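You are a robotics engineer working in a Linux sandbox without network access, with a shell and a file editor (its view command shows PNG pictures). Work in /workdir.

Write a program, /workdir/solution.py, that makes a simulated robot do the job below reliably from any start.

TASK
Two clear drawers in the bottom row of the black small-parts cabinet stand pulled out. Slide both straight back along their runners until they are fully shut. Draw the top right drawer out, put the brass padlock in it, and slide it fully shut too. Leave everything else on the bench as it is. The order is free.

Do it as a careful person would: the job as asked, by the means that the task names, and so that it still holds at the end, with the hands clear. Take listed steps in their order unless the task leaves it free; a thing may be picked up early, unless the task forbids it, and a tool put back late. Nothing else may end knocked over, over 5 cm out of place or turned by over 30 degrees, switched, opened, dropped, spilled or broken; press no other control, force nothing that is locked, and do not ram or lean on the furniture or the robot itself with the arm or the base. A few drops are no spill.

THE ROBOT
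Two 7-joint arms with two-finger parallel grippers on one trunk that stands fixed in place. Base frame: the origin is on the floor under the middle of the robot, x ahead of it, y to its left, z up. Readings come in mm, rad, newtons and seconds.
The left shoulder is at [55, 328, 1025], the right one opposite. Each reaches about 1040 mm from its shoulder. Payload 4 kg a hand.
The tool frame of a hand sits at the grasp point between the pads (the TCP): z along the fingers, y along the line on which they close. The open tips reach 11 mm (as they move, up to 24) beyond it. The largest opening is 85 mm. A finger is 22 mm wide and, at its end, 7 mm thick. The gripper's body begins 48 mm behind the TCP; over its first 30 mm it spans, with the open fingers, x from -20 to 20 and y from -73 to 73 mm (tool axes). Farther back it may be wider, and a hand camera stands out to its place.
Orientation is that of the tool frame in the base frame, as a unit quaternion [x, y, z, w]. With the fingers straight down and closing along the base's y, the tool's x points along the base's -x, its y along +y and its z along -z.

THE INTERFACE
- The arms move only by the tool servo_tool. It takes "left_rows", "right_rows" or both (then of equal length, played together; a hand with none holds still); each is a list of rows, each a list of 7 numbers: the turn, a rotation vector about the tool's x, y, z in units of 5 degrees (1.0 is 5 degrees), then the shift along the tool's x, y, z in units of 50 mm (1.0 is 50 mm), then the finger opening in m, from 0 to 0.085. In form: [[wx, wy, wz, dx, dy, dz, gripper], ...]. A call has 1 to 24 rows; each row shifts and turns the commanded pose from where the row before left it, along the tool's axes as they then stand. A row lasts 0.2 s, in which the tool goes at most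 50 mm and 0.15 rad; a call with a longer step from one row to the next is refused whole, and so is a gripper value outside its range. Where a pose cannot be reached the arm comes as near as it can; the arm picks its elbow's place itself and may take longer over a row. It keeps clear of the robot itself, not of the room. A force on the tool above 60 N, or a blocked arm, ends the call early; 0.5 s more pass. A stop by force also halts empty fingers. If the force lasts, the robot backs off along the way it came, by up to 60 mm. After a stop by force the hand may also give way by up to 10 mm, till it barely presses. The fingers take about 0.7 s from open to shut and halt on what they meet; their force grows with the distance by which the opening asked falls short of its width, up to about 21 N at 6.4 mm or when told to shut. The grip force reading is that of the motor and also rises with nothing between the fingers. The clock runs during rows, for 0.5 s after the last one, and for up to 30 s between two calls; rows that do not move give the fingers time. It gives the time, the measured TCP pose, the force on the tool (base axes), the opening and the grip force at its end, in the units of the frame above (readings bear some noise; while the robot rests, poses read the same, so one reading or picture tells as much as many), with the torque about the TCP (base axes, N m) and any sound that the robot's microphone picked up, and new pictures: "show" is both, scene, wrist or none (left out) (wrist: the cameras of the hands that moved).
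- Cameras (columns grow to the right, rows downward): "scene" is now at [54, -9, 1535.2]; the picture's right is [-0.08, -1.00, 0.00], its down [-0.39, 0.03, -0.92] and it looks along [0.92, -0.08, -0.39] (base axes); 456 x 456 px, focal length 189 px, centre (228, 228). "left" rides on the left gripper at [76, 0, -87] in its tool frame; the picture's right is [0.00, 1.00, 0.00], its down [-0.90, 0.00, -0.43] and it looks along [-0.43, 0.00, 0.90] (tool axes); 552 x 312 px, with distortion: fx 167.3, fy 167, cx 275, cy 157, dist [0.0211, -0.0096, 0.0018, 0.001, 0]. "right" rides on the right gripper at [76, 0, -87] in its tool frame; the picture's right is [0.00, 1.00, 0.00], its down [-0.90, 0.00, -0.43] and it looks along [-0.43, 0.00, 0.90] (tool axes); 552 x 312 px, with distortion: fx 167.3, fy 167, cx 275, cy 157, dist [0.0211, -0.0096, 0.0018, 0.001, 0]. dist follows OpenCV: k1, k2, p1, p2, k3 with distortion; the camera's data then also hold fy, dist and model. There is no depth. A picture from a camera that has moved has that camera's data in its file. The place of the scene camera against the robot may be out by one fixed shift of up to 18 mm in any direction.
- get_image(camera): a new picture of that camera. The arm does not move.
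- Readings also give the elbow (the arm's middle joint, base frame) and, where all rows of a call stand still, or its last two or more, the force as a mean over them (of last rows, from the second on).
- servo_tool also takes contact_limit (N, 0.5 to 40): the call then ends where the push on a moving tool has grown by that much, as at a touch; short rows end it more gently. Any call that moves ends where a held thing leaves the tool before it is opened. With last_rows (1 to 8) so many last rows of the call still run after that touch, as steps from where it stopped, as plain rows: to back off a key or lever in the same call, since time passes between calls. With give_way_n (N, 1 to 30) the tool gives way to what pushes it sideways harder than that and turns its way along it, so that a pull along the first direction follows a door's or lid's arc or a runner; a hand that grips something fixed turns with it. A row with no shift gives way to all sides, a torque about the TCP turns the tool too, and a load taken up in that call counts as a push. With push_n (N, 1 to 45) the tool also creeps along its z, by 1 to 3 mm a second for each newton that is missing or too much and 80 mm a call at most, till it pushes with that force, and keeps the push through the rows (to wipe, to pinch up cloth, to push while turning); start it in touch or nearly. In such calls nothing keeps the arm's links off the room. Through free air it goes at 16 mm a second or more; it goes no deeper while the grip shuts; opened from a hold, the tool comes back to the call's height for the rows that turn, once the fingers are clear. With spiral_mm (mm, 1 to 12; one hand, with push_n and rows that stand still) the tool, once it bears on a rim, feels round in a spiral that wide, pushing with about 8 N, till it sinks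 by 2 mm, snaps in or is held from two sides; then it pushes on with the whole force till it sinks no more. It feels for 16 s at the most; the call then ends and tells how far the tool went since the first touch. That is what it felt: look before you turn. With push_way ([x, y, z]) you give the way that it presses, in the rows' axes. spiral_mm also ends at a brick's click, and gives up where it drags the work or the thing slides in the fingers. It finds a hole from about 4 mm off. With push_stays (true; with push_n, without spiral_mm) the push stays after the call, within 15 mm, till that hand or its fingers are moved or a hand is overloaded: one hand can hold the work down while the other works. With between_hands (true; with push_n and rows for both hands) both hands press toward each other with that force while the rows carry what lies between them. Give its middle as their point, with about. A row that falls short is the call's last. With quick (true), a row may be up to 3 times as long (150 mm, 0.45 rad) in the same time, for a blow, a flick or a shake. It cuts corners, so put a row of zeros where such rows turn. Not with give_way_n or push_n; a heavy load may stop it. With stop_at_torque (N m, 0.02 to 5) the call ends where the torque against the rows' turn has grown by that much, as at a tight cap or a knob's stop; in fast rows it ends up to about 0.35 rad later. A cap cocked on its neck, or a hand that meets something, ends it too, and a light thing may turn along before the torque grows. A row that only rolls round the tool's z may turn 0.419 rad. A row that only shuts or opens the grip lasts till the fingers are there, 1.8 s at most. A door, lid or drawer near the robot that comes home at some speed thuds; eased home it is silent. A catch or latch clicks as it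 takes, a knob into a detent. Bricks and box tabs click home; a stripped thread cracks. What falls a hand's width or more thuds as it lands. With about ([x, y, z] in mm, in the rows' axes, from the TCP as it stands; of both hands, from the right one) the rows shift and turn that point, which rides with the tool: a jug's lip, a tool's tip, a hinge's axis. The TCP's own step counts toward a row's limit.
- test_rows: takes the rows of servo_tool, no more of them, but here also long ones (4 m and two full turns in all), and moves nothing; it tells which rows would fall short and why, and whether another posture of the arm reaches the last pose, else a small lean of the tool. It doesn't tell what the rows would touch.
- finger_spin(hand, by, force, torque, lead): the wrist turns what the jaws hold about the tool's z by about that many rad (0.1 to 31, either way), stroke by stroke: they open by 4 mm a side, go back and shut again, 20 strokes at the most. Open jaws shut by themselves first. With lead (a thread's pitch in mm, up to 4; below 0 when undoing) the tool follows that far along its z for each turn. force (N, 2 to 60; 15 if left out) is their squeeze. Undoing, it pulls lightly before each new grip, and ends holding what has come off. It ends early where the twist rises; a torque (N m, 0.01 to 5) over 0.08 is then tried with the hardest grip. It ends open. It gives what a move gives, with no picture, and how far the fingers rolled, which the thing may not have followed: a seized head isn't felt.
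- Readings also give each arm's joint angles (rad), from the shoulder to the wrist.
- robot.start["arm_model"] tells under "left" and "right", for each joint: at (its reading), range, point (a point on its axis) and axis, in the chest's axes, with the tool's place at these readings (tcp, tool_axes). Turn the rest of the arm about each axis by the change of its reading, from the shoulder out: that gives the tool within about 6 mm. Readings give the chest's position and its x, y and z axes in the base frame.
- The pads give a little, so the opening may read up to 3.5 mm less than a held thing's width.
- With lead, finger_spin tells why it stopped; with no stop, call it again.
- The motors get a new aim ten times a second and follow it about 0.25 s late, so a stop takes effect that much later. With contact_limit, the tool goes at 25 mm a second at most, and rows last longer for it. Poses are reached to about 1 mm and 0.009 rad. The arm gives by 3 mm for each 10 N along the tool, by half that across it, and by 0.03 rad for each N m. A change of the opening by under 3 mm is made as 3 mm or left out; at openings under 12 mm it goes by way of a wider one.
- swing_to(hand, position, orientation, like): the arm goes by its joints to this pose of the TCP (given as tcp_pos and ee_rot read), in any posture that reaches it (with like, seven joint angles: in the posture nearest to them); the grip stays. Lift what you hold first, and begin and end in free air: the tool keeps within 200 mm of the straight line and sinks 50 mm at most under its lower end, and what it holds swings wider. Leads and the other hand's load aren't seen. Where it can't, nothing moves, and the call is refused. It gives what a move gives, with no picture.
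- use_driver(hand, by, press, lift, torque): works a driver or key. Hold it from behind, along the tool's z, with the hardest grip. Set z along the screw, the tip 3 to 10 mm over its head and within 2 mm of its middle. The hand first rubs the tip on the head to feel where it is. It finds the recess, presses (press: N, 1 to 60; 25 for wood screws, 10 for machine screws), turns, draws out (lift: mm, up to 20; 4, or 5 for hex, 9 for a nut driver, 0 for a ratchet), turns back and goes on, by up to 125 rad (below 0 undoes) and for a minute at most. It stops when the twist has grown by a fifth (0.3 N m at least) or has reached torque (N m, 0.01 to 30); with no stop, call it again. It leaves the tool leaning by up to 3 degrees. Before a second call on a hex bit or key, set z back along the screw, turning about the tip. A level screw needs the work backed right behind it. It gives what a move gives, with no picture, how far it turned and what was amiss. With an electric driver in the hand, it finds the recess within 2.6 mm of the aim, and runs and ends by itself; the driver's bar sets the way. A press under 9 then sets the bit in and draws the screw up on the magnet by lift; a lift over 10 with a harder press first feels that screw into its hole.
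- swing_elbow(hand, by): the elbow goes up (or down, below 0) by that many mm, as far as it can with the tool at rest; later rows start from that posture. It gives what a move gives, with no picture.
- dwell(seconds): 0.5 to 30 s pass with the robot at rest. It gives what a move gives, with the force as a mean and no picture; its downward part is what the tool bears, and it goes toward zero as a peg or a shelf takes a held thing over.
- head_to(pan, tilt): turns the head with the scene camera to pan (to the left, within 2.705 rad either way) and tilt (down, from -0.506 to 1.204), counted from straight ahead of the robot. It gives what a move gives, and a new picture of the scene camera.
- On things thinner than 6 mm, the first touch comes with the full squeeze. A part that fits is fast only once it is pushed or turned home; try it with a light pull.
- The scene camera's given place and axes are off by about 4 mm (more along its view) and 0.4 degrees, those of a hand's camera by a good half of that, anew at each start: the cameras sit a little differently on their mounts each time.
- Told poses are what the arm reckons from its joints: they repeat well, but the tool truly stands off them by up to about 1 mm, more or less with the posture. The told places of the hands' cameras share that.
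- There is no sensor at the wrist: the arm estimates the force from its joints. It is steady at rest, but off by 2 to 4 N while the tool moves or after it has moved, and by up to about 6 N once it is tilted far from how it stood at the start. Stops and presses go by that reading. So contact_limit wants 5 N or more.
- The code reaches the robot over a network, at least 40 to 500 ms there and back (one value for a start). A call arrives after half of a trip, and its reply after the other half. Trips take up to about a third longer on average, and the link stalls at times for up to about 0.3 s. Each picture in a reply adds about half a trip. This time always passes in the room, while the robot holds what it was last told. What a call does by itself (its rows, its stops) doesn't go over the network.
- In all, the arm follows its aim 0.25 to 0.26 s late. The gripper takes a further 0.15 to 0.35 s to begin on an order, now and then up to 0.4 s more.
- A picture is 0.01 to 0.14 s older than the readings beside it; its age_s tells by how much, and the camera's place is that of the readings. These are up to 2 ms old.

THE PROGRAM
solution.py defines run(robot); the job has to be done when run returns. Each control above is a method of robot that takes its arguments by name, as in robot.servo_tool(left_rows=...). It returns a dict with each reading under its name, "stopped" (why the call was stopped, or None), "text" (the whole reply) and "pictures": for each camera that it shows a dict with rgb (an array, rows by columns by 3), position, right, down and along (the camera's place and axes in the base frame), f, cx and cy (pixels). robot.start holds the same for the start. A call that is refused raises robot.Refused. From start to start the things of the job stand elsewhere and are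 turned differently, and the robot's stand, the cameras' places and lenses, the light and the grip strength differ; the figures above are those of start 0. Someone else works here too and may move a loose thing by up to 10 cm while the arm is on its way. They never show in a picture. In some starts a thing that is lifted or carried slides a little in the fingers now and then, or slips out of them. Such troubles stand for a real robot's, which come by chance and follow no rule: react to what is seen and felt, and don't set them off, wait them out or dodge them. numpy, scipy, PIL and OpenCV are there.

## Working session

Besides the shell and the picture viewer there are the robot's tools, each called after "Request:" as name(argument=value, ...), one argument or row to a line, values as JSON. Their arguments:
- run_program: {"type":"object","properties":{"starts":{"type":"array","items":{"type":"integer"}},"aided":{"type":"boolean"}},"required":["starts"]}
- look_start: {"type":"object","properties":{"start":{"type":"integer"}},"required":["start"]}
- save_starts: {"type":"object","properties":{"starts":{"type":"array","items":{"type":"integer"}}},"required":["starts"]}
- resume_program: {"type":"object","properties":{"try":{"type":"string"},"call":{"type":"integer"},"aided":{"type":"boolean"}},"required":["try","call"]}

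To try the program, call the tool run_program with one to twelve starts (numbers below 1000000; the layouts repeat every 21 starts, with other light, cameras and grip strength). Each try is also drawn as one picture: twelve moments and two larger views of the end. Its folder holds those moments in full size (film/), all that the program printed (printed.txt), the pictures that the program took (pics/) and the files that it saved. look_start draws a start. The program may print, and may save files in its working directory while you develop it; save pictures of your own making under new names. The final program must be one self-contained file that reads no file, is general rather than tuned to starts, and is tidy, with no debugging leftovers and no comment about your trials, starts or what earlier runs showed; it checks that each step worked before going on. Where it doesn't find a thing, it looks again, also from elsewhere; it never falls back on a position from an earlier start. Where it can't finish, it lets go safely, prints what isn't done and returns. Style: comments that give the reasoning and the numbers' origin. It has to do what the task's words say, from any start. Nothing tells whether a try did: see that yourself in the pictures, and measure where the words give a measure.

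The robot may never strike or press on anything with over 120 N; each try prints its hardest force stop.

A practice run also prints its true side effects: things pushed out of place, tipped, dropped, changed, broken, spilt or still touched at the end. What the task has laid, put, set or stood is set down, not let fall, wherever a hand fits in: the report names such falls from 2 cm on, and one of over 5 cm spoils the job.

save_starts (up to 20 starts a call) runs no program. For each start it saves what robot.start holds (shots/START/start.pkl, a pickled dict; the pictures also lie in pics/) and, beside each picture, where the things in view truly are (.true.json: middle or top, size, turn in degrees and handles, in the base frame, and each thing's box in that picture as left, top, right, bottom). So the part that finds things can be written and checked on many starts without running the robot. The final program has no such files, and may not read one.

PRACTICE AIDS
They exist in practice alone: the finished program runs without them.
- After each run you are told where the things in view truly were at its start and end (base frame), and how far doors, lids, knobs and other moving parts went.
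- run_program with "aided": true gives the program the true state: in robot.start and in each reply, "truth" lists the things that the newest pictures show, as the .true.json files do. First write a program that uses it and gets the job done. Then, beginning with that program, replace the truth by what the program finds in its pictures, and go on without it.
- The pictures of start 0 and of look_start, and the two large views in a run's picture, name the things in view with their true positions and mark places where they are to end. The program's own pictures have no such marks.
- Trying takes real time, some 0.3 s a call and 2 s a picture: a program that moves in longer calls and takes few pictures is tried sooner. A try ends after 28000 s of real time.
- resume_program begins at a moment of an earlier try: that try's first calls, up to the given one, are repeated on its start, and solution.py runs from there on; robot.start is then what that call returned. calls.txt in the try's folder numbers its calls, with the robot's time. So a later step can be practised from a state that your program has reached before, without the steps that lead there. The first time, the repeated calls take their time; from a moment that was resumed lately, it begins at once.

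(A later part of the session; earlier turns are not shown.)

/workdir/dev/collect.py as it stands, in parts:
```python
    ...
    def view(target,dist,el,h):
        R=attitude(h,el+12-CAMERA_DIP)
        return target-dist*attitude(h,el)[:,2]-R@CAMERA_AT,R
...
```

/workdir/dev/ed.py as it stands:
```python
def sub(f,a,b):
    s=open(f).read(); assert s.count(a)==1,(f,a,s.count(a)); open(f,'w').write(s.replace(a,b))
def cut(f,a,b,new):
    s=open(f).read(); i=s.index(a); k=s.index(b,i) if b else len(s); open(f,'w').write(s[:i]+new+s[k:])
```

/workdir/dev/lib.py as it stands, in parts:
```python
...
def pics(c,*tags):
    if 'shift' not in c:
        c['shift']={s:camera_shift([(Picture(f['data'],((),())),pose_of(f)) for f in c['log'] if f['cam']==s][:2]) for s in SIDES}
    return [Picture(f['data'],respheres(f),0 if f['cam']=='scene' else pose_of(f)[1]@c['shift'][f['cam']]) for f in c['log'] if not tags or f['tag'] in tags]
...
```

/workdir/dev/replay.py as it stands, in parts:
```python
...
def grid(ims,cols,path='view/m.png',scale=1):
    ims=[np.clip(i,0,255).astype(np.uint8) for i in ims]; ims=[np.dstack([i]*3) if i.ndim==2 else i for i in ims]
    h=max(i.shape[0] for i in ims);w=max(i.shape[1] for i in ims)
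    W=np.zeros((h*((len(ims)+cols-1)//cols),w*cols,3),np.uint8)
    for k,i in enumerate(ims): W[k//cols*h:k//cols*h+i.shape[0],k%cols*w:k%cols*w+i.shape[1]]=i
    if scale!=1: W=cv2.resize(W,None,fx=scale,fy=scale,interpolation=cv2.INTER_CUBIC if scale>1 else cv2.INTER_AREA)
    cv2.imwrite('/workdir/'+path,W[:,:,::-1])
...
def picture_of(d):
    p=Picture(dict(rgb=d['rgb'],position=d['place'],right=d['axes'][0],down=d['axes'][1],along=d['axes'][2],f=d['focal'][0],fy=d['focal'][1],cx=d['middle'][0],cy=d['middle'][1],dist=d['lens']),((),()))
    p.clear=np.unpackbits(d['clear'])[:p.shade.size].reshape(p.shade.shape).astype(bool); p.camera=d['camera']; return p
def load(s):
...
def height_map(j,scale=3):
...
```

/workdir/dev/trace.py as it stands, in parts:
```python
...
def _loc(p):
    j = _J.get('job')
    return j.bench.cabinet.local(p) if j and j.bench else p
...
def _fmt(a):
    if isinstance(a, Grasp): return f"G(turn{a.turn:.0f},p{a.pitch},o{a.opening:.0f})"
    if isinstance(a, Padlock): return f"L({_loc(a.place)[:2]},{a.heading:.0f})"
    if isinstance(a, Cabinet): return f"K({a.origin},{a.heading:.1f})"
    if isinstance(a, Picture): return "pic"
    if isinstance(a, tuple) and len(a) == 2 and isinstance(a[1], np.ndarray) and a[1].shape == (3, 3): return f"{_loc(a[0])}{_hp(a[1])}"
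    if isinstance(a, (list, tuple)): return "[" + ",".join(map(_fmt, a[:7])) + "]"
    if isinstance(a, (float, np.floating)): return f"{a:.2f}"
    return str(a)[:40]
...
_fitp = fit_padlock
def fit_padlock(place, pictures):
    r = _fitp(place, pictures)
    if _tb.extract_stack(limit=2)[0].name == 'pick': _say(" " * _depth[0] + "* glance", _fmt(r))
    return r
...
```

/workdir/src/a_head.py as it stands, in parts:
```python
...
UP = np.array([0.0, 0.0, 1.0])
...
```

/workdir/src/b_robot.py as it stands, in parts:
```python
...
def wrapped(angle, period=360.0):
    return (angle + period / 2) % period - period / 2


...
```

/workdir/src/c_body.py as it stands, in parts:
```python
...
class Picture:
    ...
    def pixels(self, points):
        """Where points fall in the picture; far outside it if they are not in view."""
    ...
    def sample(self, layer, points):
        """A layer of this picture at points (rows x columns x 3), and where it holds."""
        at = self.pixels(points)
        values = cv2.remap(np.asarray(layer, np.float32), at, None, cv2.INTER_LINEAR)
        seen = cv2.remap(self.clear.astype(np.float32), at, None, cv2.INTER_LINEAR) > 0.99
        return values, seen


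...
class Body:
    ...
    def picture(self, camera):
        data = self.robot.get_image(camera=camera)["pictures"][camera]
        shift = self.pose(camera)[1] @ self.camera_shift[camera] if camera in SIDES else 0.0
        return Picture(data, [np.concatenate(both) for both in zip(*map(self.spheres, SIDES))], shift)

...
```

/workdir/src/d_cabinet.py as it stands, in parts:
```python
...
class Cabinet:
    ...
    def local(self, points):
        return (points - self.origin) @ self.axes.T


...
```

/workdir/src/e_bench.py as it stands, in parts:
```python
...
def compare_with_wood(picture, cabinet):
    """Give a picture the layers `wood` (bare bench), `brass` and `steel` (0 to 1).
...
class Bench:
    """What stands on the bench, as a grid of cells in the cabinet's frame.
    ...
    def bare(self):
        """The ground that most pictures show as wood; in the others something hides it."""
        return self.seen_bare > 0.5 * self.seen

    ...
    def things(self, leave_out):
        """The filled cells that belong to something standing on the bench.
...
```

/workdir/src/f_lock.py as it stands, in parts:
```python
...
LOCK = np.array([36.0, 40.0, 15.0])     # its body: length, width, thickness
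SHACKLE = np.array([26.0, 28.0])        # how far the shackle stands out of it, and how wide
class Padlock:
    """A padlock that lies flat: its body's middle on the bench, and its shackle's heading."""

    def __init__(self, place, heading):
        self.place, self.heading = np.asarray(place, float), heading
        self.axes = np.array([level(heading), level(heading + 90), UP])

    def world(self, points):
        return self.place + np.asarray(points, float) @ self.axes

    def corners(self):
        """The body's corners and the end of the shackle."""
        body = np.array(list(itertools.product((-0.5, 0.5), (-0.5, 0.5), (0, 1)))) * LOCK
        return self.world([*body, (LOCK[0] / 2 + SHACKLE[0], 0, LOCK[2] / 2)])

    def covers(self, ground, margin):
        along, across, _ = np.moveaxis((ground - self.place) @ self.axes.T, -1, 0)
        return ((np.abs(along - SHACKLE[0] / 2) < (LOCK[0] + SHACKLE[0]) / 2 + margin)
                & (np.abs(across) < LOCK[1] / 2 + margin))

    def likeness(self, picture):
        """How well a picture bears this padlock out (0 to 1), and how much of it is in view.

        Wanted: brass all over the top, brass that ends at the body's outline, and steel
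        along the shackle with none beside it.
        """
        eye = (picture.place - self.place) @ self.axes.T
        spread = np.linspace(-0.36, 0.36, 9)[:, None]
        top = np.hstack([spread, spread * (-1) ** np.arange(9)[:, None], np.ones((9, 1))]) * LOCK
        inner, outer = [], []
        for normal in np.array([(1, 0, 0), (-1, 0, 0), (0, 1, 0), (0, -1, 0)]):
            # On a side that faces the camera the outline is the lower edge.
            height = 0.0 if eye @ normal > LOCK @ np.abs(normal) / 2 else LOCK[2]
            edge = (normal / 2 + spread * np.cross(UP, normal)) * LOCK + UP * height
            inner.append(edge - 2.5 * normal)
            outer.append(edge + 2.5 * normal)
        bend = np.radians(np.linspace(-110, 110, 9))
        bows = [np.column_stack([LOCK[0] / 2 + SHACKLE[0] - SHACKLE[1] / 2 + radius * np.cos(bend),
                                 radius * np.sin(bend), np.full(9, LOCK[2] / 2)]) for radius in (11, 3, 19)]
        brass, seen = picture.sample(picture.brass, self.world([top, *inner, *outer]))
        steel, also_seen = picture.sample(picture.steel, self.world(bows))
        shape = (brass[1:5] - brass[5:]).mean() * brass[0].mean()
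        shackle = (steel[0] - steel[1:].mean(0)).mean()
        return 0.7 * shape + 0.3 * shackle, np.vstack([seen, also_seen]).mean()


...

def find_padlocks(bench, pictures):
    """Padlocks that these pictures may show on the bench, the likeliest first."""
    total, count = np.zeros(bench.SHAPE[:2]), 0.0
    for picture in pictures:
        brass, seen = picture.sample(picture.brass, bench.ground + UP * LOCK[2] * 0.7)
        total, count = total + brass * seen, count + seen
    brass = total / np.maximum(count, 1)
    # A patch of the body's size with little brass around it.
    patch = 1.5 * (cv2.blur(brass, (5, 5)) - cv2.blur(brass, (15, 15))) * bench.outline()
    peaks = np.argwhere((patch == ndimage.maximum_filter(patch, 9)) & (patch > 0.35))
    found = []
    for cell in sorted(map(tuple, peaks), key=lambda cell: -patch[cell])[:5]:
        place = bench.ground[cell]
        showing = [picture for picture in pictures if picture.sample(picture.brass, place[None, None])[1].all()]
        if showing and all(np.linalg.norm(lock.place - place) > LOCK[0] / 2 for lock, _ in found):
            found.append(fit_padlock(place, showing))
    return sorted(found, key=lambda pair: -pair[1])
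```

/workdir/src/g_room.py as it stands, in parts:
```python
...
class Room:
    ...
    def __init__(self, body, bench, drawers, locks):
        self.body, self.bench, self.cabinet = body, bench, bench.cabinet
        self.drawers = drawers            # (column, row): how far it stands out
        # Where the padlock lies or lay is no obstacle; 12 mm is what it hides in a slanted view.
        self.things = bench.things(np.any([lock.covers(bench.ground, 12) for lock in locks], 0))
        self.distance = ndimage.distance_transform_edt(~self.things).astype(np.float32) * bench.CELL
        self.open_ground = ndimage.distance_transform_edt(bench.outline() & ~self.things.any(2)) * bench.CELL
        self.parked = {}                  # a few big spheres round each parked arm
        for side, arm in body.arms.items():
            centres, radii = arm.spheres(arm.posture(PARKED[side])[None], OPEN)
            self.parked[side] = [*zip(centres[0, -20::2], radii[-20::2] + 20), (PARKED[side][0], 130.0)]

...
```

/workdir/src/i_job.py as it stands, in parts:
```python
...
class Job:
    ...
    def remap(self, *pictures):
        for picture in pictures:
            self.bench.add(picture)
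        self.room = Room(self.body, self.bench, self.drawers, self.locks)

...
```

```bash
cd /workdir && grep -n -A12 "pick left G(turn0,p95" runs/021_start139/trace.txt | head -14 | cut -c1-160; cat > /tmp/m.py <<'EOF'
exec(open('/workdir/dev/replay.py').read())
j=load(139); P=j.pics(); print(len(P))
A=[p.rgb for p in (P[12],P[16],P[18],P[19])]
j=load(138); P=j.pics(); print(len(P))
A+=[p.rgb for p in (P[11],P[13],P[15],P[21])]
grid(A,2)
EOF
python /tmp/m.py
```

```text
62: pick left G(turn0,p95,o62) t=303.9
63-  * glance [L([-31.4 168. ],122),0.82]
64-  . play l False tip[-34.7 169.8  21.1]h123p95 w62.3 F[ 0.7  0.  -0.4] left hand): the force on the tool changed by  t=309.0
65-  . play l False tip[-34.2 169.3  21.4]h123p95 w62.3 F[ 1.1 -0.5 -0.4] left hand): the force on the tool changed by  t=310.2
66-  . play l False tip[-34.2 169.1  21.2]h123p95 w62.3 F[0.9 2.1 1.2] left hand): the force on the tool changed by  t=311.5
67- -> pick False
68- . grip l 85.30 tip[ -3.7 221.7 162.1]h7p71 w85.3 F[ 1.7 -0.7 -1.2]   t=322.3
69- * find_padlocks [[L([-31.6 168.5],120),0.94],[L([-240.6  271.5],-178),0.35],[L([-44.5 322.5],55),0.24],[L([240.2  82.7],109),0.21],[L([ 99.4 373.5],-10),0.1
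70- !plan(20i;2s)
71- !plan(21i;2s)
72- . grip l 62.30 tip[ -3.9 219.3 154.9]h7p71 w62.3 F[ 1.8 -0.8 -1.2]   t=333.7
73- pick left G(turn180,p55,o62) t=341.1
74-  * glance [L([-32.7 167.7],121),0.93]
35
43
```

View /workdir/view/m.png

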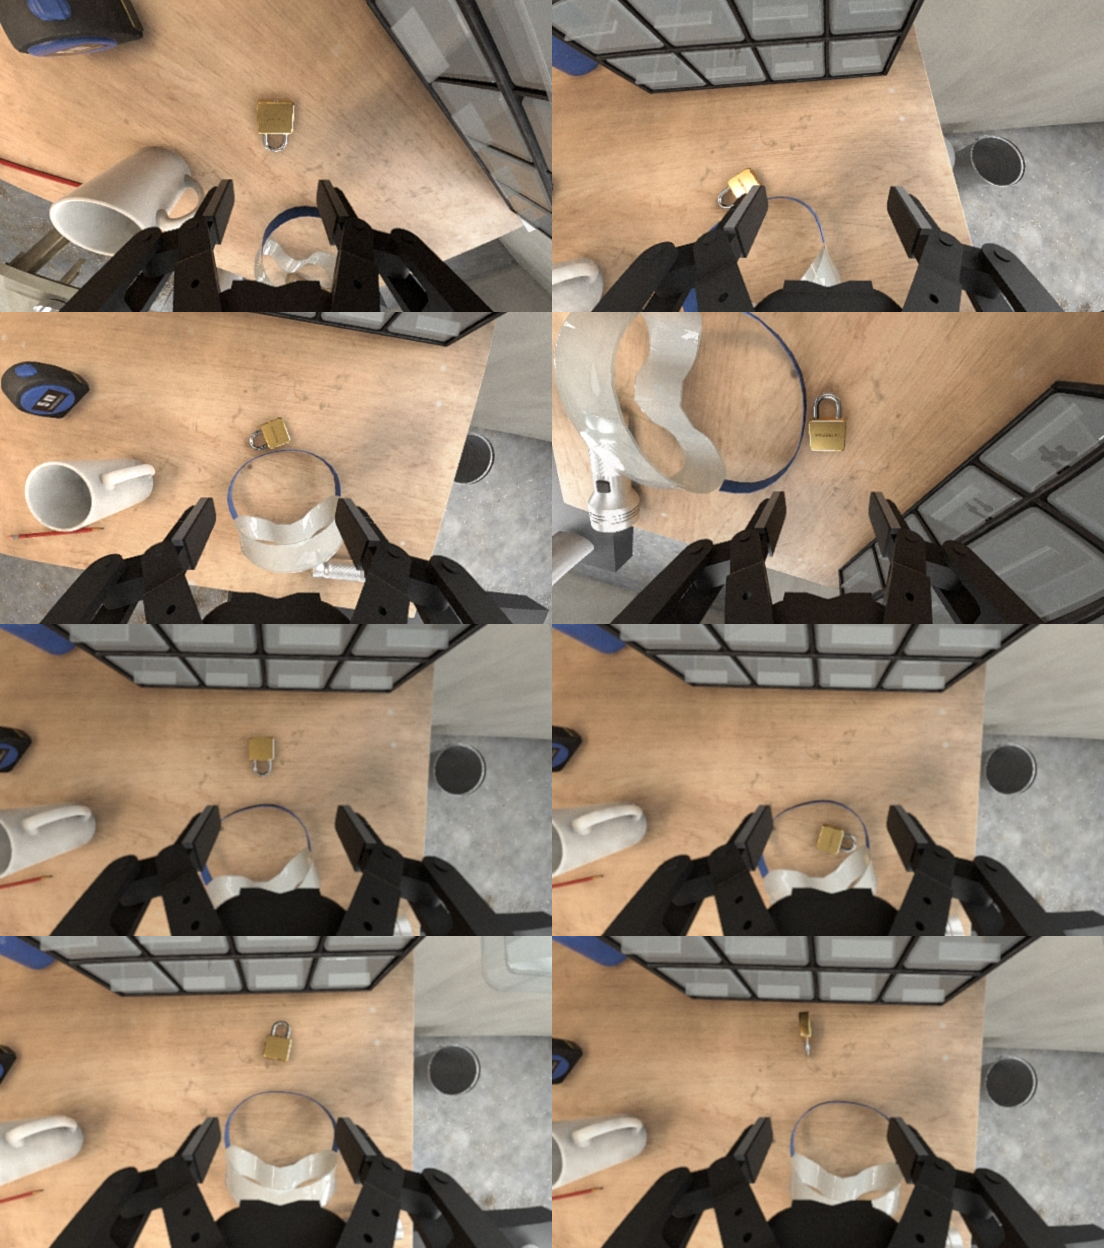

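```bash
cd /workdir && cat > /tmp/m.py <<'EOF'
exec(open('/workdir/dev/replay.py').read())
def add(self,picture,er):
    compare_with_wood(picture, self.cabinet)
    wood, seen = picture.sample(picture.wood, self.ground)
    self.seen += seen; self.seen_bare += seen & (wood > 0.5)
    W=picture.wood.astype(np.uint8)
    if er==1: W=cv2.erode(W,cv2.getStructuringElement(cv2.MORPH_CROSS,(3,3)))
    if er==2:
        core=cv2.morphologyEx(1-W,cv2.MORPH_OPEN,np.ones((5,5),np.uint8)); thin=(1-W)&(1-cv2.dilate(core,np.ones((3,3),np.uint8)))
        W=W&(1-cv2.dilate(thin,np.ones((3,3),np.uint8)))
    for layer in range(self.SHAPE[2]):
        points = self.ground + UP * self.CELL * layer
        near = np.linalg.norm(points - picture.place, axis=2) < 5.5 * picture.focal[0]
        wood = cv2.remap(W, picture.pixels(points), None, cv2.INTER_NEAREST)
        self.filled[..., layer] &= ~(near & (wood > 0))
ims=[]
for s,n,nl in ((139,19,3),(138,14,3)):
    j=load(s); P=j.pics(); locks=j.locks
    used=[p for p in P[2:n] if p.camera!='scene' and j.bench.cabinet.local(p.place)[2]>240]
    for er in (0,1,2):
        b=Bench(j.bench.cabinet)
        for p in used: add(b,p,er)
        j.bench=b; j.locks=[]; j.remap(); ims.append(height_map(j,4)[140:480,600:1000])
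ims+= [used[-1].wood[:,80:480]*255, used[3].wood[:,80:480]*255, used[4].wood[:,80:480]*255]
grid(ims,3)
EOF
python /tmp/m.py
```

```text
(no output)
```

View /workdir/view/m.png

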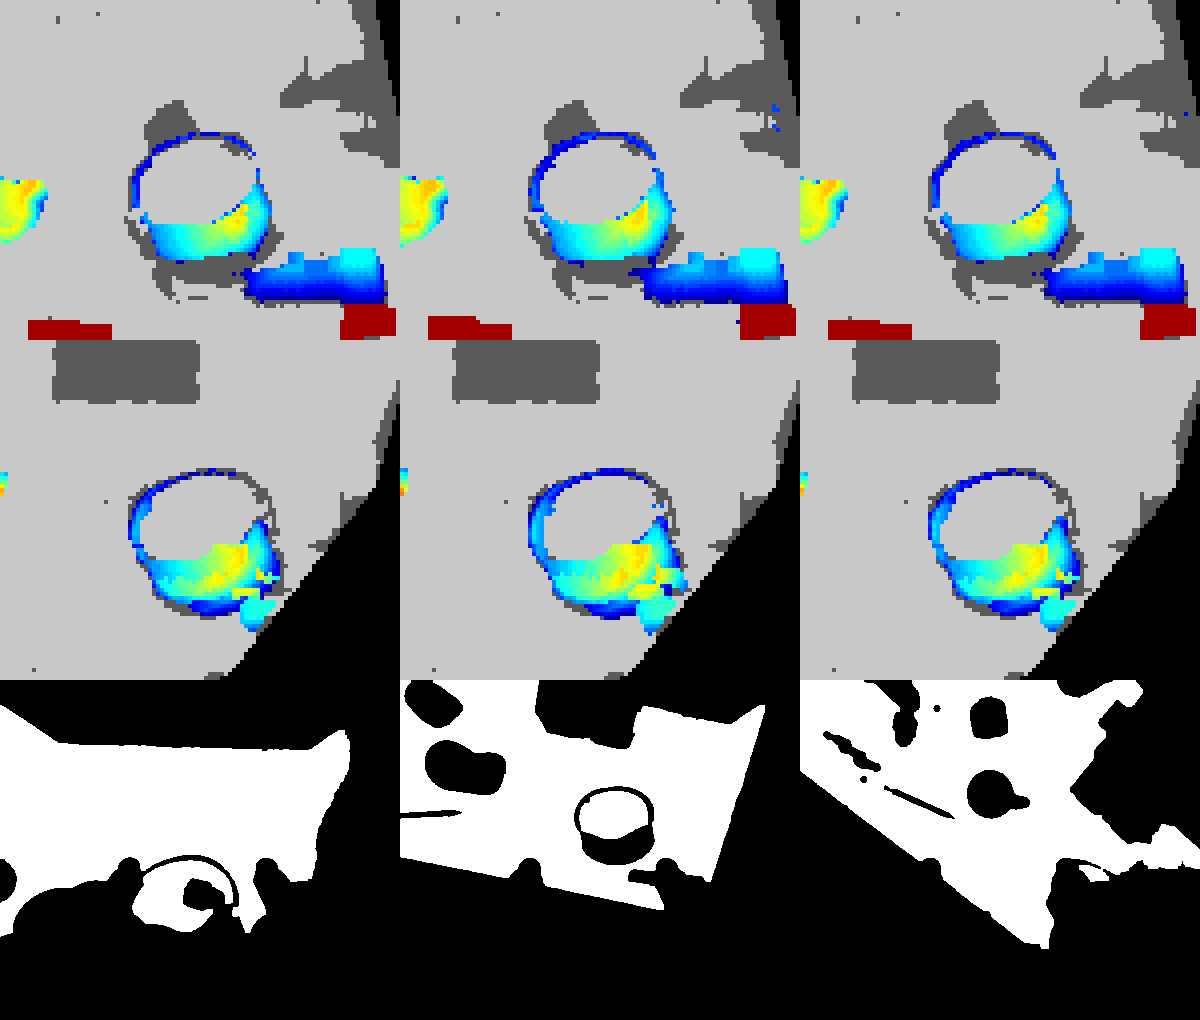

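```bash
cd /workdir/src && cat > /tmp/e7.py <<'EOF'
exec(open('/workdir/dev/ed.py').read())
sub('g_room.py','''        # Where the padlock lies or lay is no obstacle; 12 mm is what it hides in a slanted view.
        self.things = bench.things(np.any([lock.covers(bench.ground, 12) for lock in locks], 0))
''','''        # The padlock is no obstacle. Where it first lay, it hid 12 mm more in slanted views.
        self.things = bench.things(np.any([lock.covers(bench.ground, 0 if later else 12)
                                           for later, lock in enumerate(locks)], 0))
''')
cut('f_lock.py','    def likeness(self, picture):','def find_padlocks','''    def body_likeness(self, picture):
        """How well brass covers the top and ends at the outline (0 to 1), and how much is in view."""
        eye = (picture.place - self.place) @ self.axes.T
        spread = np.linspace(-0.36, 0.36, 9)[:, None]
        top = np.hstack([spread, spread * (-1) ** np.arange(9)[:, None], np.ones((9, 1))]) * self.size
        inner, outer = [], []
        for normal in np.array([(1, 0, 0), (-1, 0, 0), (0, 1, 0), (0, -1, 0)]):
            # On a side that faces the camera the outline is the lower edge.
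            height = 0.0 if eye @ normal > self.size @ np.abs(normal) / 2 else self.size[2]
            edge = (normal / 2 + spread * np.cross(UP, normal)) * self.size + UP * height
            inner.append(edge - 2.5 * normal)
            outer.append(edge + 2.5 * normal)
        brass, seen = picture.sample(picture.brass, self.world([top, *inner, *outer]))
        return (brass[1:5] - brass[5:]).mean() * brass[0].mean(), seen.mean()

    def likeness(self, picture):
        """The same with the shackle: steel along it, and none beside it."""
        bend = np.radians(np.linspace(-110, 110, 9))
        bows = [np.column_stack([LOCK[0] / 2 + SHACKLE[0] - SHACKLE[1] / 2 + radius * np.cos(bend),
                                 radius * np.sin(bend), np.full(9, LOCK[2] / 2)]) for radius in (11, 3, 19)]
        steel, seen = picture.sample(picture.steel, self.world(bows))
        body, body_seen = self.body_likeness(picture)
        return 0.7 * body + 0.3 * (steel[0] - steel[1:].mean(0)).mean(), 0.75 * body_seen + 0.25 * seen.mean()


class Upright(Padlock):
    """A padlock that a fall has left on its side or its base, with its broad faces along its heading."""

    size = np.array([38.0, LOCK[2], 38.0])      # between the two, which differ by 4 mm
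    likeness = Padlock.body_likeness


def fit_padlock(place, pictures, kind=Padlock):
    """The padlock that best explains the brass near a place, and its likeness."""
    def misfit(guess):
        lock = kind([*guess[:2], place[2]], guess[2] * 2)      # half degrees weigh about like mm
        likeness, seen = np.array([lock.likeness(picture) for picture in pictures]).T
        return -(likeness * seen).sum() / max(seen.sum(), 1.0)

    starts = sorted(([*place[:2], heading / 2] for heading in range(0, 360, 15)), key=misfit)
    best = min((optimize.minimize(misfit, start, method="Nelder-Mead", options={
        "initial_simplex": start + 4 * np.eye(4, 3, -1), "xatol": 0.2, "fatol": 1e-3})
        for start in starts[:6]), key=lambda result: result.fun)
    return kind([*best.x[:2], place[2]], wrapped(best.x[2] * 2)), -best.fun


''')
sub('f_lock.py','''heading."""

    def __init__(self, place, heading):
        self.place, self.heading = np.asarray(place, float), heading
''','''heading."""

    size = LOCK

    def __init__(self, place, heading):
        self.place, self.heading = np.asarray(place, float), heading
''')
sub('f_lock.py','def find_padlocks(bench, pictures):','def find_padlocks(bench, pictures, kind=Padlock):')
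sub('f_lock.py','bench.ground + UP * LOCK[2] * 0.7)','bench.ground + UP * kind.size[2] * 0.7)')
sub('f_lock.py','found.append(fit_padlock(place, showing))','found.append(fit_padlock(place, showing, kind))')
sub('../dev/trace.py','''def fit_padlock(place, pictures):
    r = _fitp(place, pictures)''','''def fit_padlock(*a):
    r = _fitp(*a)''')
sub('../dev/trace.py','return f"L({_loc(a.place)[:2]}','return f"{\'L\' if type(a) is Padlock else \'UL\'}({_loc(a.place)[:2]}')
EOF
python /tmp/e7.py; cd ..; cat > /tmp/m.py <<'EOF'
exec(open('/workdir/dev/replay.py').read())
for s,rng in ((138,range(9,43)),(135,range(22,34))):
    j=load(s); K=j.bench.cabinet
    for i in rng:
        if i>=len(j.S['pics']): break
        p=picture_of(j.S['pics'][i]); compare_with_wood(p,K)
        if K.local(p.place)[2]<200: continue
        f=lambda kind:' '.join(f"({K.local(l.place)[0]:.0f},{K.local(l.place)[1]:.0f},{wrapped(l.heading-K.heading):.0f}:{v:.2f})" for l,v in find_padlocks(j.bench,[p],kind)[:2])
        print(s,i,K.local(p.place).round(),f(Padlock),'|',f(Upright))
EOF
python /tmp/m.py
```

```text
138 9 [-533.  240.  279.] (-554,223,-156:0.97) (-640,111,115:0.14) | (-557,226,173:0.53) (-686,197,87:0.19)
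138 10 [-550.  234.  228.] (-555,223,-153:0.95) (-207,161,121:0.23) | (-558,217,-65:0.73) (-241,179,124:0.29)
138 11 [ 21. 138. 276.] (-4,96,-173:0.77) (37,302,-6:0.18) | (-3,92,96:0.54) (52,287,134:0.53)
138 12 [  2. 155. 230.] (-3,96,-174:0.76) (-68,-12,-154:0.14) | (-2,97,-70:0.54) (60,1,88:0.49)
138 13 [ 21. 137. 275.] (28,239,-104:0.81) (48,295,-44:0.22) | (28,234,-74:0.54) (-159,3,90:0.44)
138 14 [-23. 225. 229.] (28,238,-105:0.89) (237,375,8:0.33) | (18,236,167:0.73) (218,354,-173:0.47)
138 15 [ 44. 151. 275.] (48,90,-16:0.75) (58,-14,-137:0.13) | (49,88,82:0.53) (72,5,55:0.14)
138 16 [ 29. 157. 226.] (48,89,-17:0.71) (68,-9,-87:0.20) | (45,93,93:0.58) (-61,1,92:0.49)
138 17 [ 21. 137. 276.] (26,49,2:0.60) (-12,271,157:0.27) | (23,52,-64:0.50) (62,1,81:0.45)
138 18 [ 28. 119. 227.] (24,49,-4:0.66) (27,-8,175:0.32) | (24,56,76:0.54) (29,-0,95:0.51)
138 19 [ 23. 153. 271.] (-21,81,-2:0.77) (90,276,-6:0.21) | (-17,85,109:0.60) (-9,263,23:0.52)
138 20 [-24. 135. 230.] (-22,81,-2:0.76) (-71,-7,-116:0.14) | (-282,199,-76:0.63) (-24,84,-64:0.58)
138 21 [ 21. 137. 275.] (-14,271,-29:0.25) (88,278,114:0.22) | (-61,2,90:0.47) (91,264,172:0.36)
138 22 [-44. 256. 379.] (7,281,-125:0.34) (92,378,-126:0.20) | (-6,274,173:0.56) (60,1,89:0.49)
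138 23 [  9. 309. 279.] (226,364,-3:0.37) (2,275,-140:0.29) | (84,374,92:0.70) (187,368,95:0.57)
138 24 [-278.  249.  379.] (-3,39,-75:0.40) (229,149,-93:0.21) | (-259,192,-59:0.72) (-37,1,85:0.44)
138 25 [  0. 114. 269.] (-173,-12,-133:0.17) (-32,-14,-132:0.16) | (-159,1,102:0.43) (61,-1,-113:0.38)
138 26 [-521.  244.  379.] (-542,-162,-90:0.28) (-575,176,98:0.12) | (-534,-152,108:0.47) (-550,-140,147:0.42)
138 27 [-507.   70.  328.] (-592,-138,65:0.38) (-540,-134,18:0.31) | (-539,-123,114:0.50) (-586,-128,-154:0.44)
138 28 [-485.   -1.  295.] (-544,-105,-164:0.36) (-603,-107,-5:0.26) | (-547,-125,-110:0.57) (-539,-102,137:0.47)
138 29 [-395.   61.  239.] (-667,-155,-19:0.19) (-548,-99,-147:0.16) | (-535,-102,43:0.56) (-666,-150,-149:0.34)
138 30 [-366.   73.  380.] (-323,-142,35:0.30) (-565,-119,-129:0.28) | (-563,-118,-17:0.56) (-244,214,136:0.42)
138 31 [-219.   86.  350.] (-385,-158,155:0.32) (-703,-150,-45:0.30) | (-676,-127,42:0.50) (-539,-93,-125:0.46)
138 32 [-364.  304.  379.] (-585,-156,87:0.13) (-249,191,166:0.13) | (-599,-155,5:0.28) (-320,172,-84:0.25)
138 33 [-26. 177. 379.] (193,370,64:0.24) (124,379,-140:0.18) | (188,359,143:0.49) (-60,1,96:0.33)
138 34 [205. 287. 379.] (97,275,-66:0.38) (-19,268,148:0.32) | (107,273,5:0.59) (-343,256,86:0.47)
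138 35 [ 91. 302. 279.] (110,273,-54:0.34) (-330,242,-103:0.33) | (185,370,92:0.71) (112,274,24:0.52)
138 36 [-16. 296. 280.] (4,276,-142:0.33) (125,280,103:0.31) | (-1,273,-43:0.54) (120,280,-173:0.51)
138 37 [-644.  245.  328.] (-190,159,-93:0.24) (-510,-160,172:0.14) | (-499,-167,100:0.45) (-215,169,-180:0.38)
138 38 [-400.   96.  379.] (123,232,-78:0.30) (-14,45,5:0.25) | (-313,-85,175:0.43) (99,224,7:0.41)
138 39 [-390.  336.  379.] (1,35,-163:0.47) (109,375,-97:0.33) | (-306,251,-107:0.50) (-11,51,16:0.49)
138 40 [  6. 134. 263.] (-174,-15,-136:0.18) (-32,-15,-136:0.15) | (59,2,-91:0.45) (-159,2,-86:0.41)
138 41 [-66. 183. 379.] (87,379,25:0.21) (-168,-18,-155:0.19) | (-303,204,-60:0.35) (-160,-0,113:0.32)
138 42 [169. 268. 379.] (-176,-20,47:0.18) (-588,-116,-160:0.15) | (111,274,-171:0.56) (-546,-95,60:0.50)
135 22 [-16.  86. 212.] (-22,122,174:0.97) | (-22,124,-97:0.70) (-279,188,-64:0.64)
135 23 [237. 211. 352.] (158,141,-51:0.85) (-538,135,33:0.18) | (166,149,128:0.62) (-278,151,100:0.34)
135 24 [115. 177. 231.] (156,141,-51:0.95) (54,-18,109:0.06) | (148,148,34:0.68) (257,-27,-92:0.17)
135 25 [236. 203. 351.] (72,80,13:0.57) (-7,320,175:0.20) | (82,87,-38:0.54) (-9,316,-73:0.30)
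135 26 [ 89. 158. 215.] (72,78,12:0.78) (58,-9,-85:0.10) | (73,80,-75:0.70) (60,2,85:0.14)
135 27 [236. 210. 351.] (23,103,11:0.58) (3,325,-29:0.24) | (17,317,31:0.48) (33,108,153:0.47)
135 28 [ 34. 155. 231.] (24,102,9:0.90) | (26,111,100:0.71) (-278,159,121:0.42)
135 29 [166.  70. 497.] (-46,34,-87:0.62) (49,303,117:0.19) | (-42,36,-4:0.74) (-243,171,105:0.66)
135 30 [171.  56. 497.] (-44,34,-87:0.72) (54,309,135:0.19) | (-42,36,-0:0.89) (175,360,87:0.45)
135 31 [154.  78. 497.] (-47,33,-88:0.66) (-526,149,17:0.16) | (-44,36,-7:0.68) (-244,170,-70:0.46)
135 32 [242. 170. 294.] (-43,34,-84:0.48) (22,315,137:0.32) | (38,307,-149:0.59) (-27,48,-177:0.46)
135 33 [-26.  78. 223.] (-44,30,5:0.59) (-46,5,93:0.25) | (-41,41,-77:0.52) (-37,2,97:0.42)
```

```bash
cd /workdir; cp src_bak1/f_lock.py src/f_lock.py; cat > /tmp/m.py <<'EOF'
exec(open('/workdir/dev/replay.py').read())
def blobs_of(bench,picture):
    points=bench.ground+UP*20
    wood, seen = picture.sample(picture.wood, points)
    yellow = picture.sample(picture.yellow, points)[0]
    new=seen & (wood < 0.5) & ~bench.filled[..., 1:8].any(2) & (bench.floor[...,1]>12) & bench.bare()
    blobs, count = ndimage.label(ndimage.binary_opening(new,np.ones((2,2))))
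    out=[]
    for k in range(1,count+1):
        m=blobs==k; c=bench.floor[m][:,:2]; y=yellow[m].sum()*25
        if y>30:
            u,s,v=np.linalg.svd(c-c.mean(0),full_matrices=False); out.append((round(y),m.sum()*25,c.mean(0).round(),round(np.degrees(np.arctan2(v[0,1],v[0,0]))%180),(s/np.sqrt(len(c))*3.46).round()))
    return sorted(out,key=lambda o:-o[0])[:3],new
ims=[]
j=load(138); K=j.bench.cabinet
for i in (19,21,22,24,25,33,39,40,41):
    p=picture_of(j.S['pics'][i]); compare_with_wood(p,K)
    o,new=blobs_of(j.bench,p); print(i,K.local(p.place).round(),o)
    u,v=p.pixels(K.world(-12,55,20)).astype(int); u=np.clip(u,50,500); v=np.clip(v,50,260)
    c=lambda a:cv2.resize(np.asarray(a,np.float32)[v-50:v+50,u-50:u+50],None,fx=1.3,fy=1.3)
    ims.append(np.vstack([c(p.rgb),np.dstack([c(p.yellow*255)]*3),np.dstack([c(p.wood*255)]*3)]))
grid(ims,9)
EOF
python /tmp/m.py
```

```text
19 [ 23. 153. 271.] [(1003, np.int64(1450), array([-24.,  83.]), 50, array([51., 32.]))]
21 [ 21. 137. 275.] []
22 [-44. 256. 379.] [(288, np.int64(1150), array([-548.,  178.]), 103, array([46., 35.])), (122, np.int64(150), array([-645.,  202.]), 0, array([14.,  9.])), (55, np.int64(100), array([-628.,  128.]), 90, array([9., 9.]))]
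24 [-278.  249.  379.] [(387, np.int64(800), array([ 2., 43.]), 87, array([64., 13.])), (227, np.int64(675), array([-27.,  66.]), 71, array([53., 13.])), (101, np.int64(350), array([-551.,  172.]), 63, array([31., 11.]))]
25 [  0. 114. 269.] []
33 [-26. 177. 379.] []
39 [-390.  336.  379.] [(610, np.int64(1250), array([ 5., 45.]), 91, array([72., 19.])), (425, np.int64(875), array([-30.,  66.]), 69, array([50., 19.])), (64, np.int64(150), array([-655.,  202.]), 0, array([14.,  9.]))]
40 [  6. 134. 263.] []
41 [-66. 183. 379.] [(314, np.int64(1000), array([-549.,  172.]), 72, array([46., 27.])), (103, np.int64(175), array([-630.,  125.]), 45, array([16.,  9.])), (101, np.int64(150), array([-655.,  202.]), 0, array([14.,  9.]))]
```

View /workdir/view/m.png

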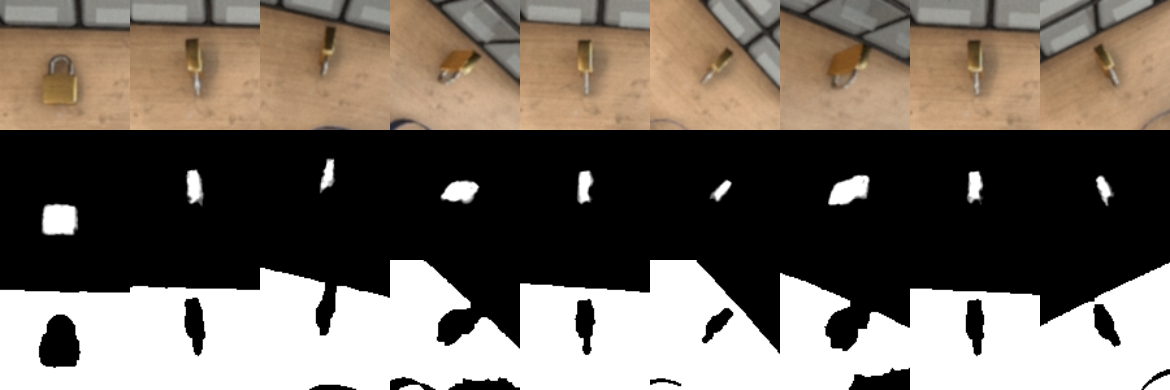

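```bash
cd /workdir/src && python - <<'EOF'
s=open('/tmp/e7.py').read()
i=s.index("sub('g_room.py'"); k=s.index("cut('f_lock.py'"); e=s.index("sub('../dev/trace.py'")
exec(s[:i]+s[k:e])
sub('f_lock.py','''    size = LOCK

''','''    size = LOCK
    layer = "brass"

''')
sub('f_lock.py','''    likeness = Padlock.body_likeness
''','''    layer = "yellow"                            # so narrow a patch of glare could be anything
    likeness = Padlock.body_likeness
''')
sub('f_lock.py','picture.sample(picture.brass, self.world([top','picture.sample(getattr(picture, self.layer), self.world([top')
sub('f_lock.py','picture.sample(picture.brass, bench.ground','picture.sample(getattr(picture, kind.layer), bench.ground')
EOF
cd ..; cat > /tmp/m.py <<'EOF'
exec(open('/workdir/dev/replay.py').read())
for s,rng in ((138,list(range(17,27))+[33,38,39,40,41]),(135,range(29,34)),(139,range(15,19))):
    j=load(s); K=j.bench.cabinet
    for i in rng:
        if i>=len(j.S['pics']): break
        p=picture_of(j.S['pics'][i]); compare_with_wood(p,K)
        if K.local(p.place)[2]<200: continue
        f=lambda kind,n:' '.join(f"({K.local(l.place)[0]:.0f},{K.local(l.place)[1]:.0f},{wrapped(l.heading-K.heading):.0f}:{v:.2f})" for l,v in find_padlocks(j.bench,[p],kind)[:n])
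        print(s,i,f(Padlock,1),'|',f(Upright,2))
EOF
python /tmp/m.py
```

```text
138 17 (26,49,2:0.60) | (23,52,-64:0.50)
138 18 (24,49,-4:0.66) | (25,56,75:0.54)
138 19 (-21,81,-2:0.77) | (-17,85,109:0.60)
138 20 (-22,81,-2:0.76) | (-23,84,116:0.58)
138 21 (-14,271,-29:0.25) | (-12,51,-164:0.50)
138 22 (7,281,-125:0.34) | (-13,53,5:0.37) (-553,179,94:0.10)
138 23 (226,364,-3:0.37) | 
138 24 (-3,39,-75:0.40) | (-13,44,-169:0.41) (-561,180,99:0.10)
138 25 (-173,-12,-133:0.17) | (-15,41,177:0.30)
138 26 (-542,-162,-90:0.28) | (-675,120,101:0.34) (-560,178,103:0.21)
138 33 (193,370,64:0.24) | (-14,51,-2:0.46)
138 38 (123,232,-78:0.30) | (-25,51,5:0.38) (-315,-138,-53:0.24)
138 39 (1,35,-163:0.47) | (-11,51,16:0.49) (-564,180,-107:0.14)
138 40 (-174,-15,-136:0.18) | (-13,51,8:0.52)
138 41 (87,379,25:0.21) | (-403,-157,-44:0.26) (-12,43,-24:0.22)
135 29 (-46,34,-87:0.62) | (-34,24,88:0.28)
135 30 (-44,34,-87:0.72) | 
135 31 (-47,33,-88:0.66) | (-36,25,91:0.43) (-591,156,96:0.22)
135 32 (-43,34,-84:0.48) | (-27,48,-177:0.46)
135 33 (-44,30,5:0.59) | (-41,41,-77:0.52)
139 15 (-32,165,122:0.67) | (-681,-85,79:0.07)
139 16 (-39,159,141:0.35) | (-25,160,112:0.42)
139 17 (-32,168,122:0.81) | (-31,178,92:0.53) (-579,252,89:0.26)
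139 18 (-32,168,122:0.93) | (-25,166,28:0.68)
```

```bash
cd /workdir && ls -la . src dev && wc -l src/*.py && cat mk.sh
```

```text
.:
total 124
drwxr-xr-x 10 agent agent  4096 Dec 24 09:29 .
drwxr-xr-x 22 root  root   4096 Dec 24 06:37 ..
drwxr-xr-x  2 agent agent  4096 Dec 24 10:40 dev
-rwxr-xr-x  1 agent agent   209 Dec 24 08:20 mk.sh
drwxr-xr-x  2 agent agent  4096 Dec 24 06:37 pics
drwxr-xr-x 75 agent agent  4096 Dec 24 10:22 runs
drwxr-xr-x 42 agent agent  4096 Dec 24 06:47 shots
-rw-r--r--  1 agent agent 81731 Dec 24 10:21 solution.py
drwxr-xr-x  2 agent agent  4096 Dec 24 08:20 src
drwxr-xr-x  2 agent agent  4096 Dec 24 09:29 src_bak1
drwxr-xr-x  3 agent agent  4096 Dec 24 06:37 start0
drwxr-xr-x  2 agent agent  4096 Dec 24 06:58 view

dev:
total 140
drwxr-xr-x  2 agent agent 4096 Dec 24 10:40 .
drwxr-xr-x 10 agent agent 4096 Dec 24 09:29 ..
-rw-r--r--  1 agent agent 2408 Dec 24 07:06 base0.py
-rw-r--r--  1 agent agent 2053 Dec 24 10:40 brief.py
-rw-r--r--  1 agent agent 1111 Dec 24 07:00 cam.py
-rw-r--r--  1 agent agent 2143 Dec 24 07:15 collect.py
-rw-r--r--  1 agent agent  235 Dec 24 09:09 ed.py
-rw-r--r--  1 agent agent 1104 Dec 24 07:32 exp1.py
-rw-r--r--  1 agent agent  373 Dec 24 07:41 exp2.py
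-rw-r--r--  1 agent agent 1597 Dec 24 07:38 exp_common.py
-rw-r--r--  1 agent agent 2265 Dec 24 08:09 lib.py
-rw-r--r--  1 agent agent  650 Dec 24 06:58 mont.py
-rw-r--r--  1 agent agent  616 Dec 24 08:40 r1.py
-rw-r--r--  1 agent agent  692 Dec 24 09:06 r2.py
-rw-r--r--  1 agent agent  909 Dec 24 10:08 r3.py
-rw-r--r--  1 agent agent 1114 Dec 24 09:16 r4.py
-rw-r--r--  1 agent agent 1365 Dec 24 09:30 r5.py
-rw-r--r--  1 agent agent 1225 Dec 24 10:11 r6.py
-rw-r--r--  1 agent agent 2409 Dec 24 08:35 replay.py
-rw-r--r--  1 agent agent  631 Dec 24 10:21 stress.py
-rw-r--r--  1 agent agent  802 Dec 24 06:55 summ.py
-rw-r--r--  1 agent agent  204 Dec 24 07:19 t1.py
-rw-r--r--  1 agent agent  588 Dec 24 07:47 t10.py
-rw-r--r--  1 agent agent  291 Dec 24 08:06 t11.py
-rw-r--r--  1 agent agent 2619 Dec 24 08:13 t12.py
-rw-r--r--  1 agent agent  443 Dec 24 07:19 t2.py
-rw-r--r--  1 agent agent  902 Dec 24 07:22 t3.py
-rw-r--r--  1 agent agent 2103 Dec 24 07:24 t4.py
-rw-r--r--  1 agent agent  858 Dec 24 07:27 t5.py
-rw-r--r--  1 agent agent  614 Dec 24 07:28 t6.py
-rw-r--r--  1 agent agent 1428 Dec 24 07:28 t7.py
-rw-r--r--  1 agent agent 1204 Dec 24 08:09 t8.py
-rw-r--r--  1 agent agent  703 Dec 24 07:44 t9.py
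-rw-r--r--  1 agent agent 5442 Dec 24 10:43 trace.py

src:
total 104
drwxr-xr-x  2 agent agent  4096 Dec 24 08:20 .
drwxr-xr-x 10 agent agent  4096 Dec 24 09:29 ..
-rw-r--r--  1 agent agent   545 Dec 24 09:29 a_head.py
-rw-r--r--  1 agent agent  8074 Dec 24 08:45 b_robot.py
-rw-r--r--  1 agent agent  9143 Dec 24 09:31 c_body.py
-rw-r--r--  1 agent agent  4474 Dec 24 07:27 d_cabinet.py
-rw-r--r--  1 agent agent  6253 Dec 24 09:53 e_bench.py
-rw-r--r--  1 agent agent  5076 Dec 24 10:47 f_lock.py
-rw-r--r--  1 agent agent  9908 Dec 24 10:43 g_room.py
-rw-r--r--  1 agent agent 13934 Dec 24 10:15 h_plans.py
-rw-r--r--  1 agent agent 18819 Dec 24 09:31 i_job.py
   19 src/a_head.py
  167 src/b_robot.py
  190 src/c_body.py
   84 src/d_cabinet.py
  113 src/e_bench.py
   95 src/f_lock.py
  161 src/g_room.py
  256 src/h_plans.py
  381 src/i_job.py
 1466 total
#!/bin/sh
cd /workdir; if [ "$1" = final ]; then cat src/*.py > solution.py; else cat src/*.py dev/trace.py > solution.py; fi; python -c "import ast;ast.parse(open('solution.py').read())" && wc -l solution.py
```

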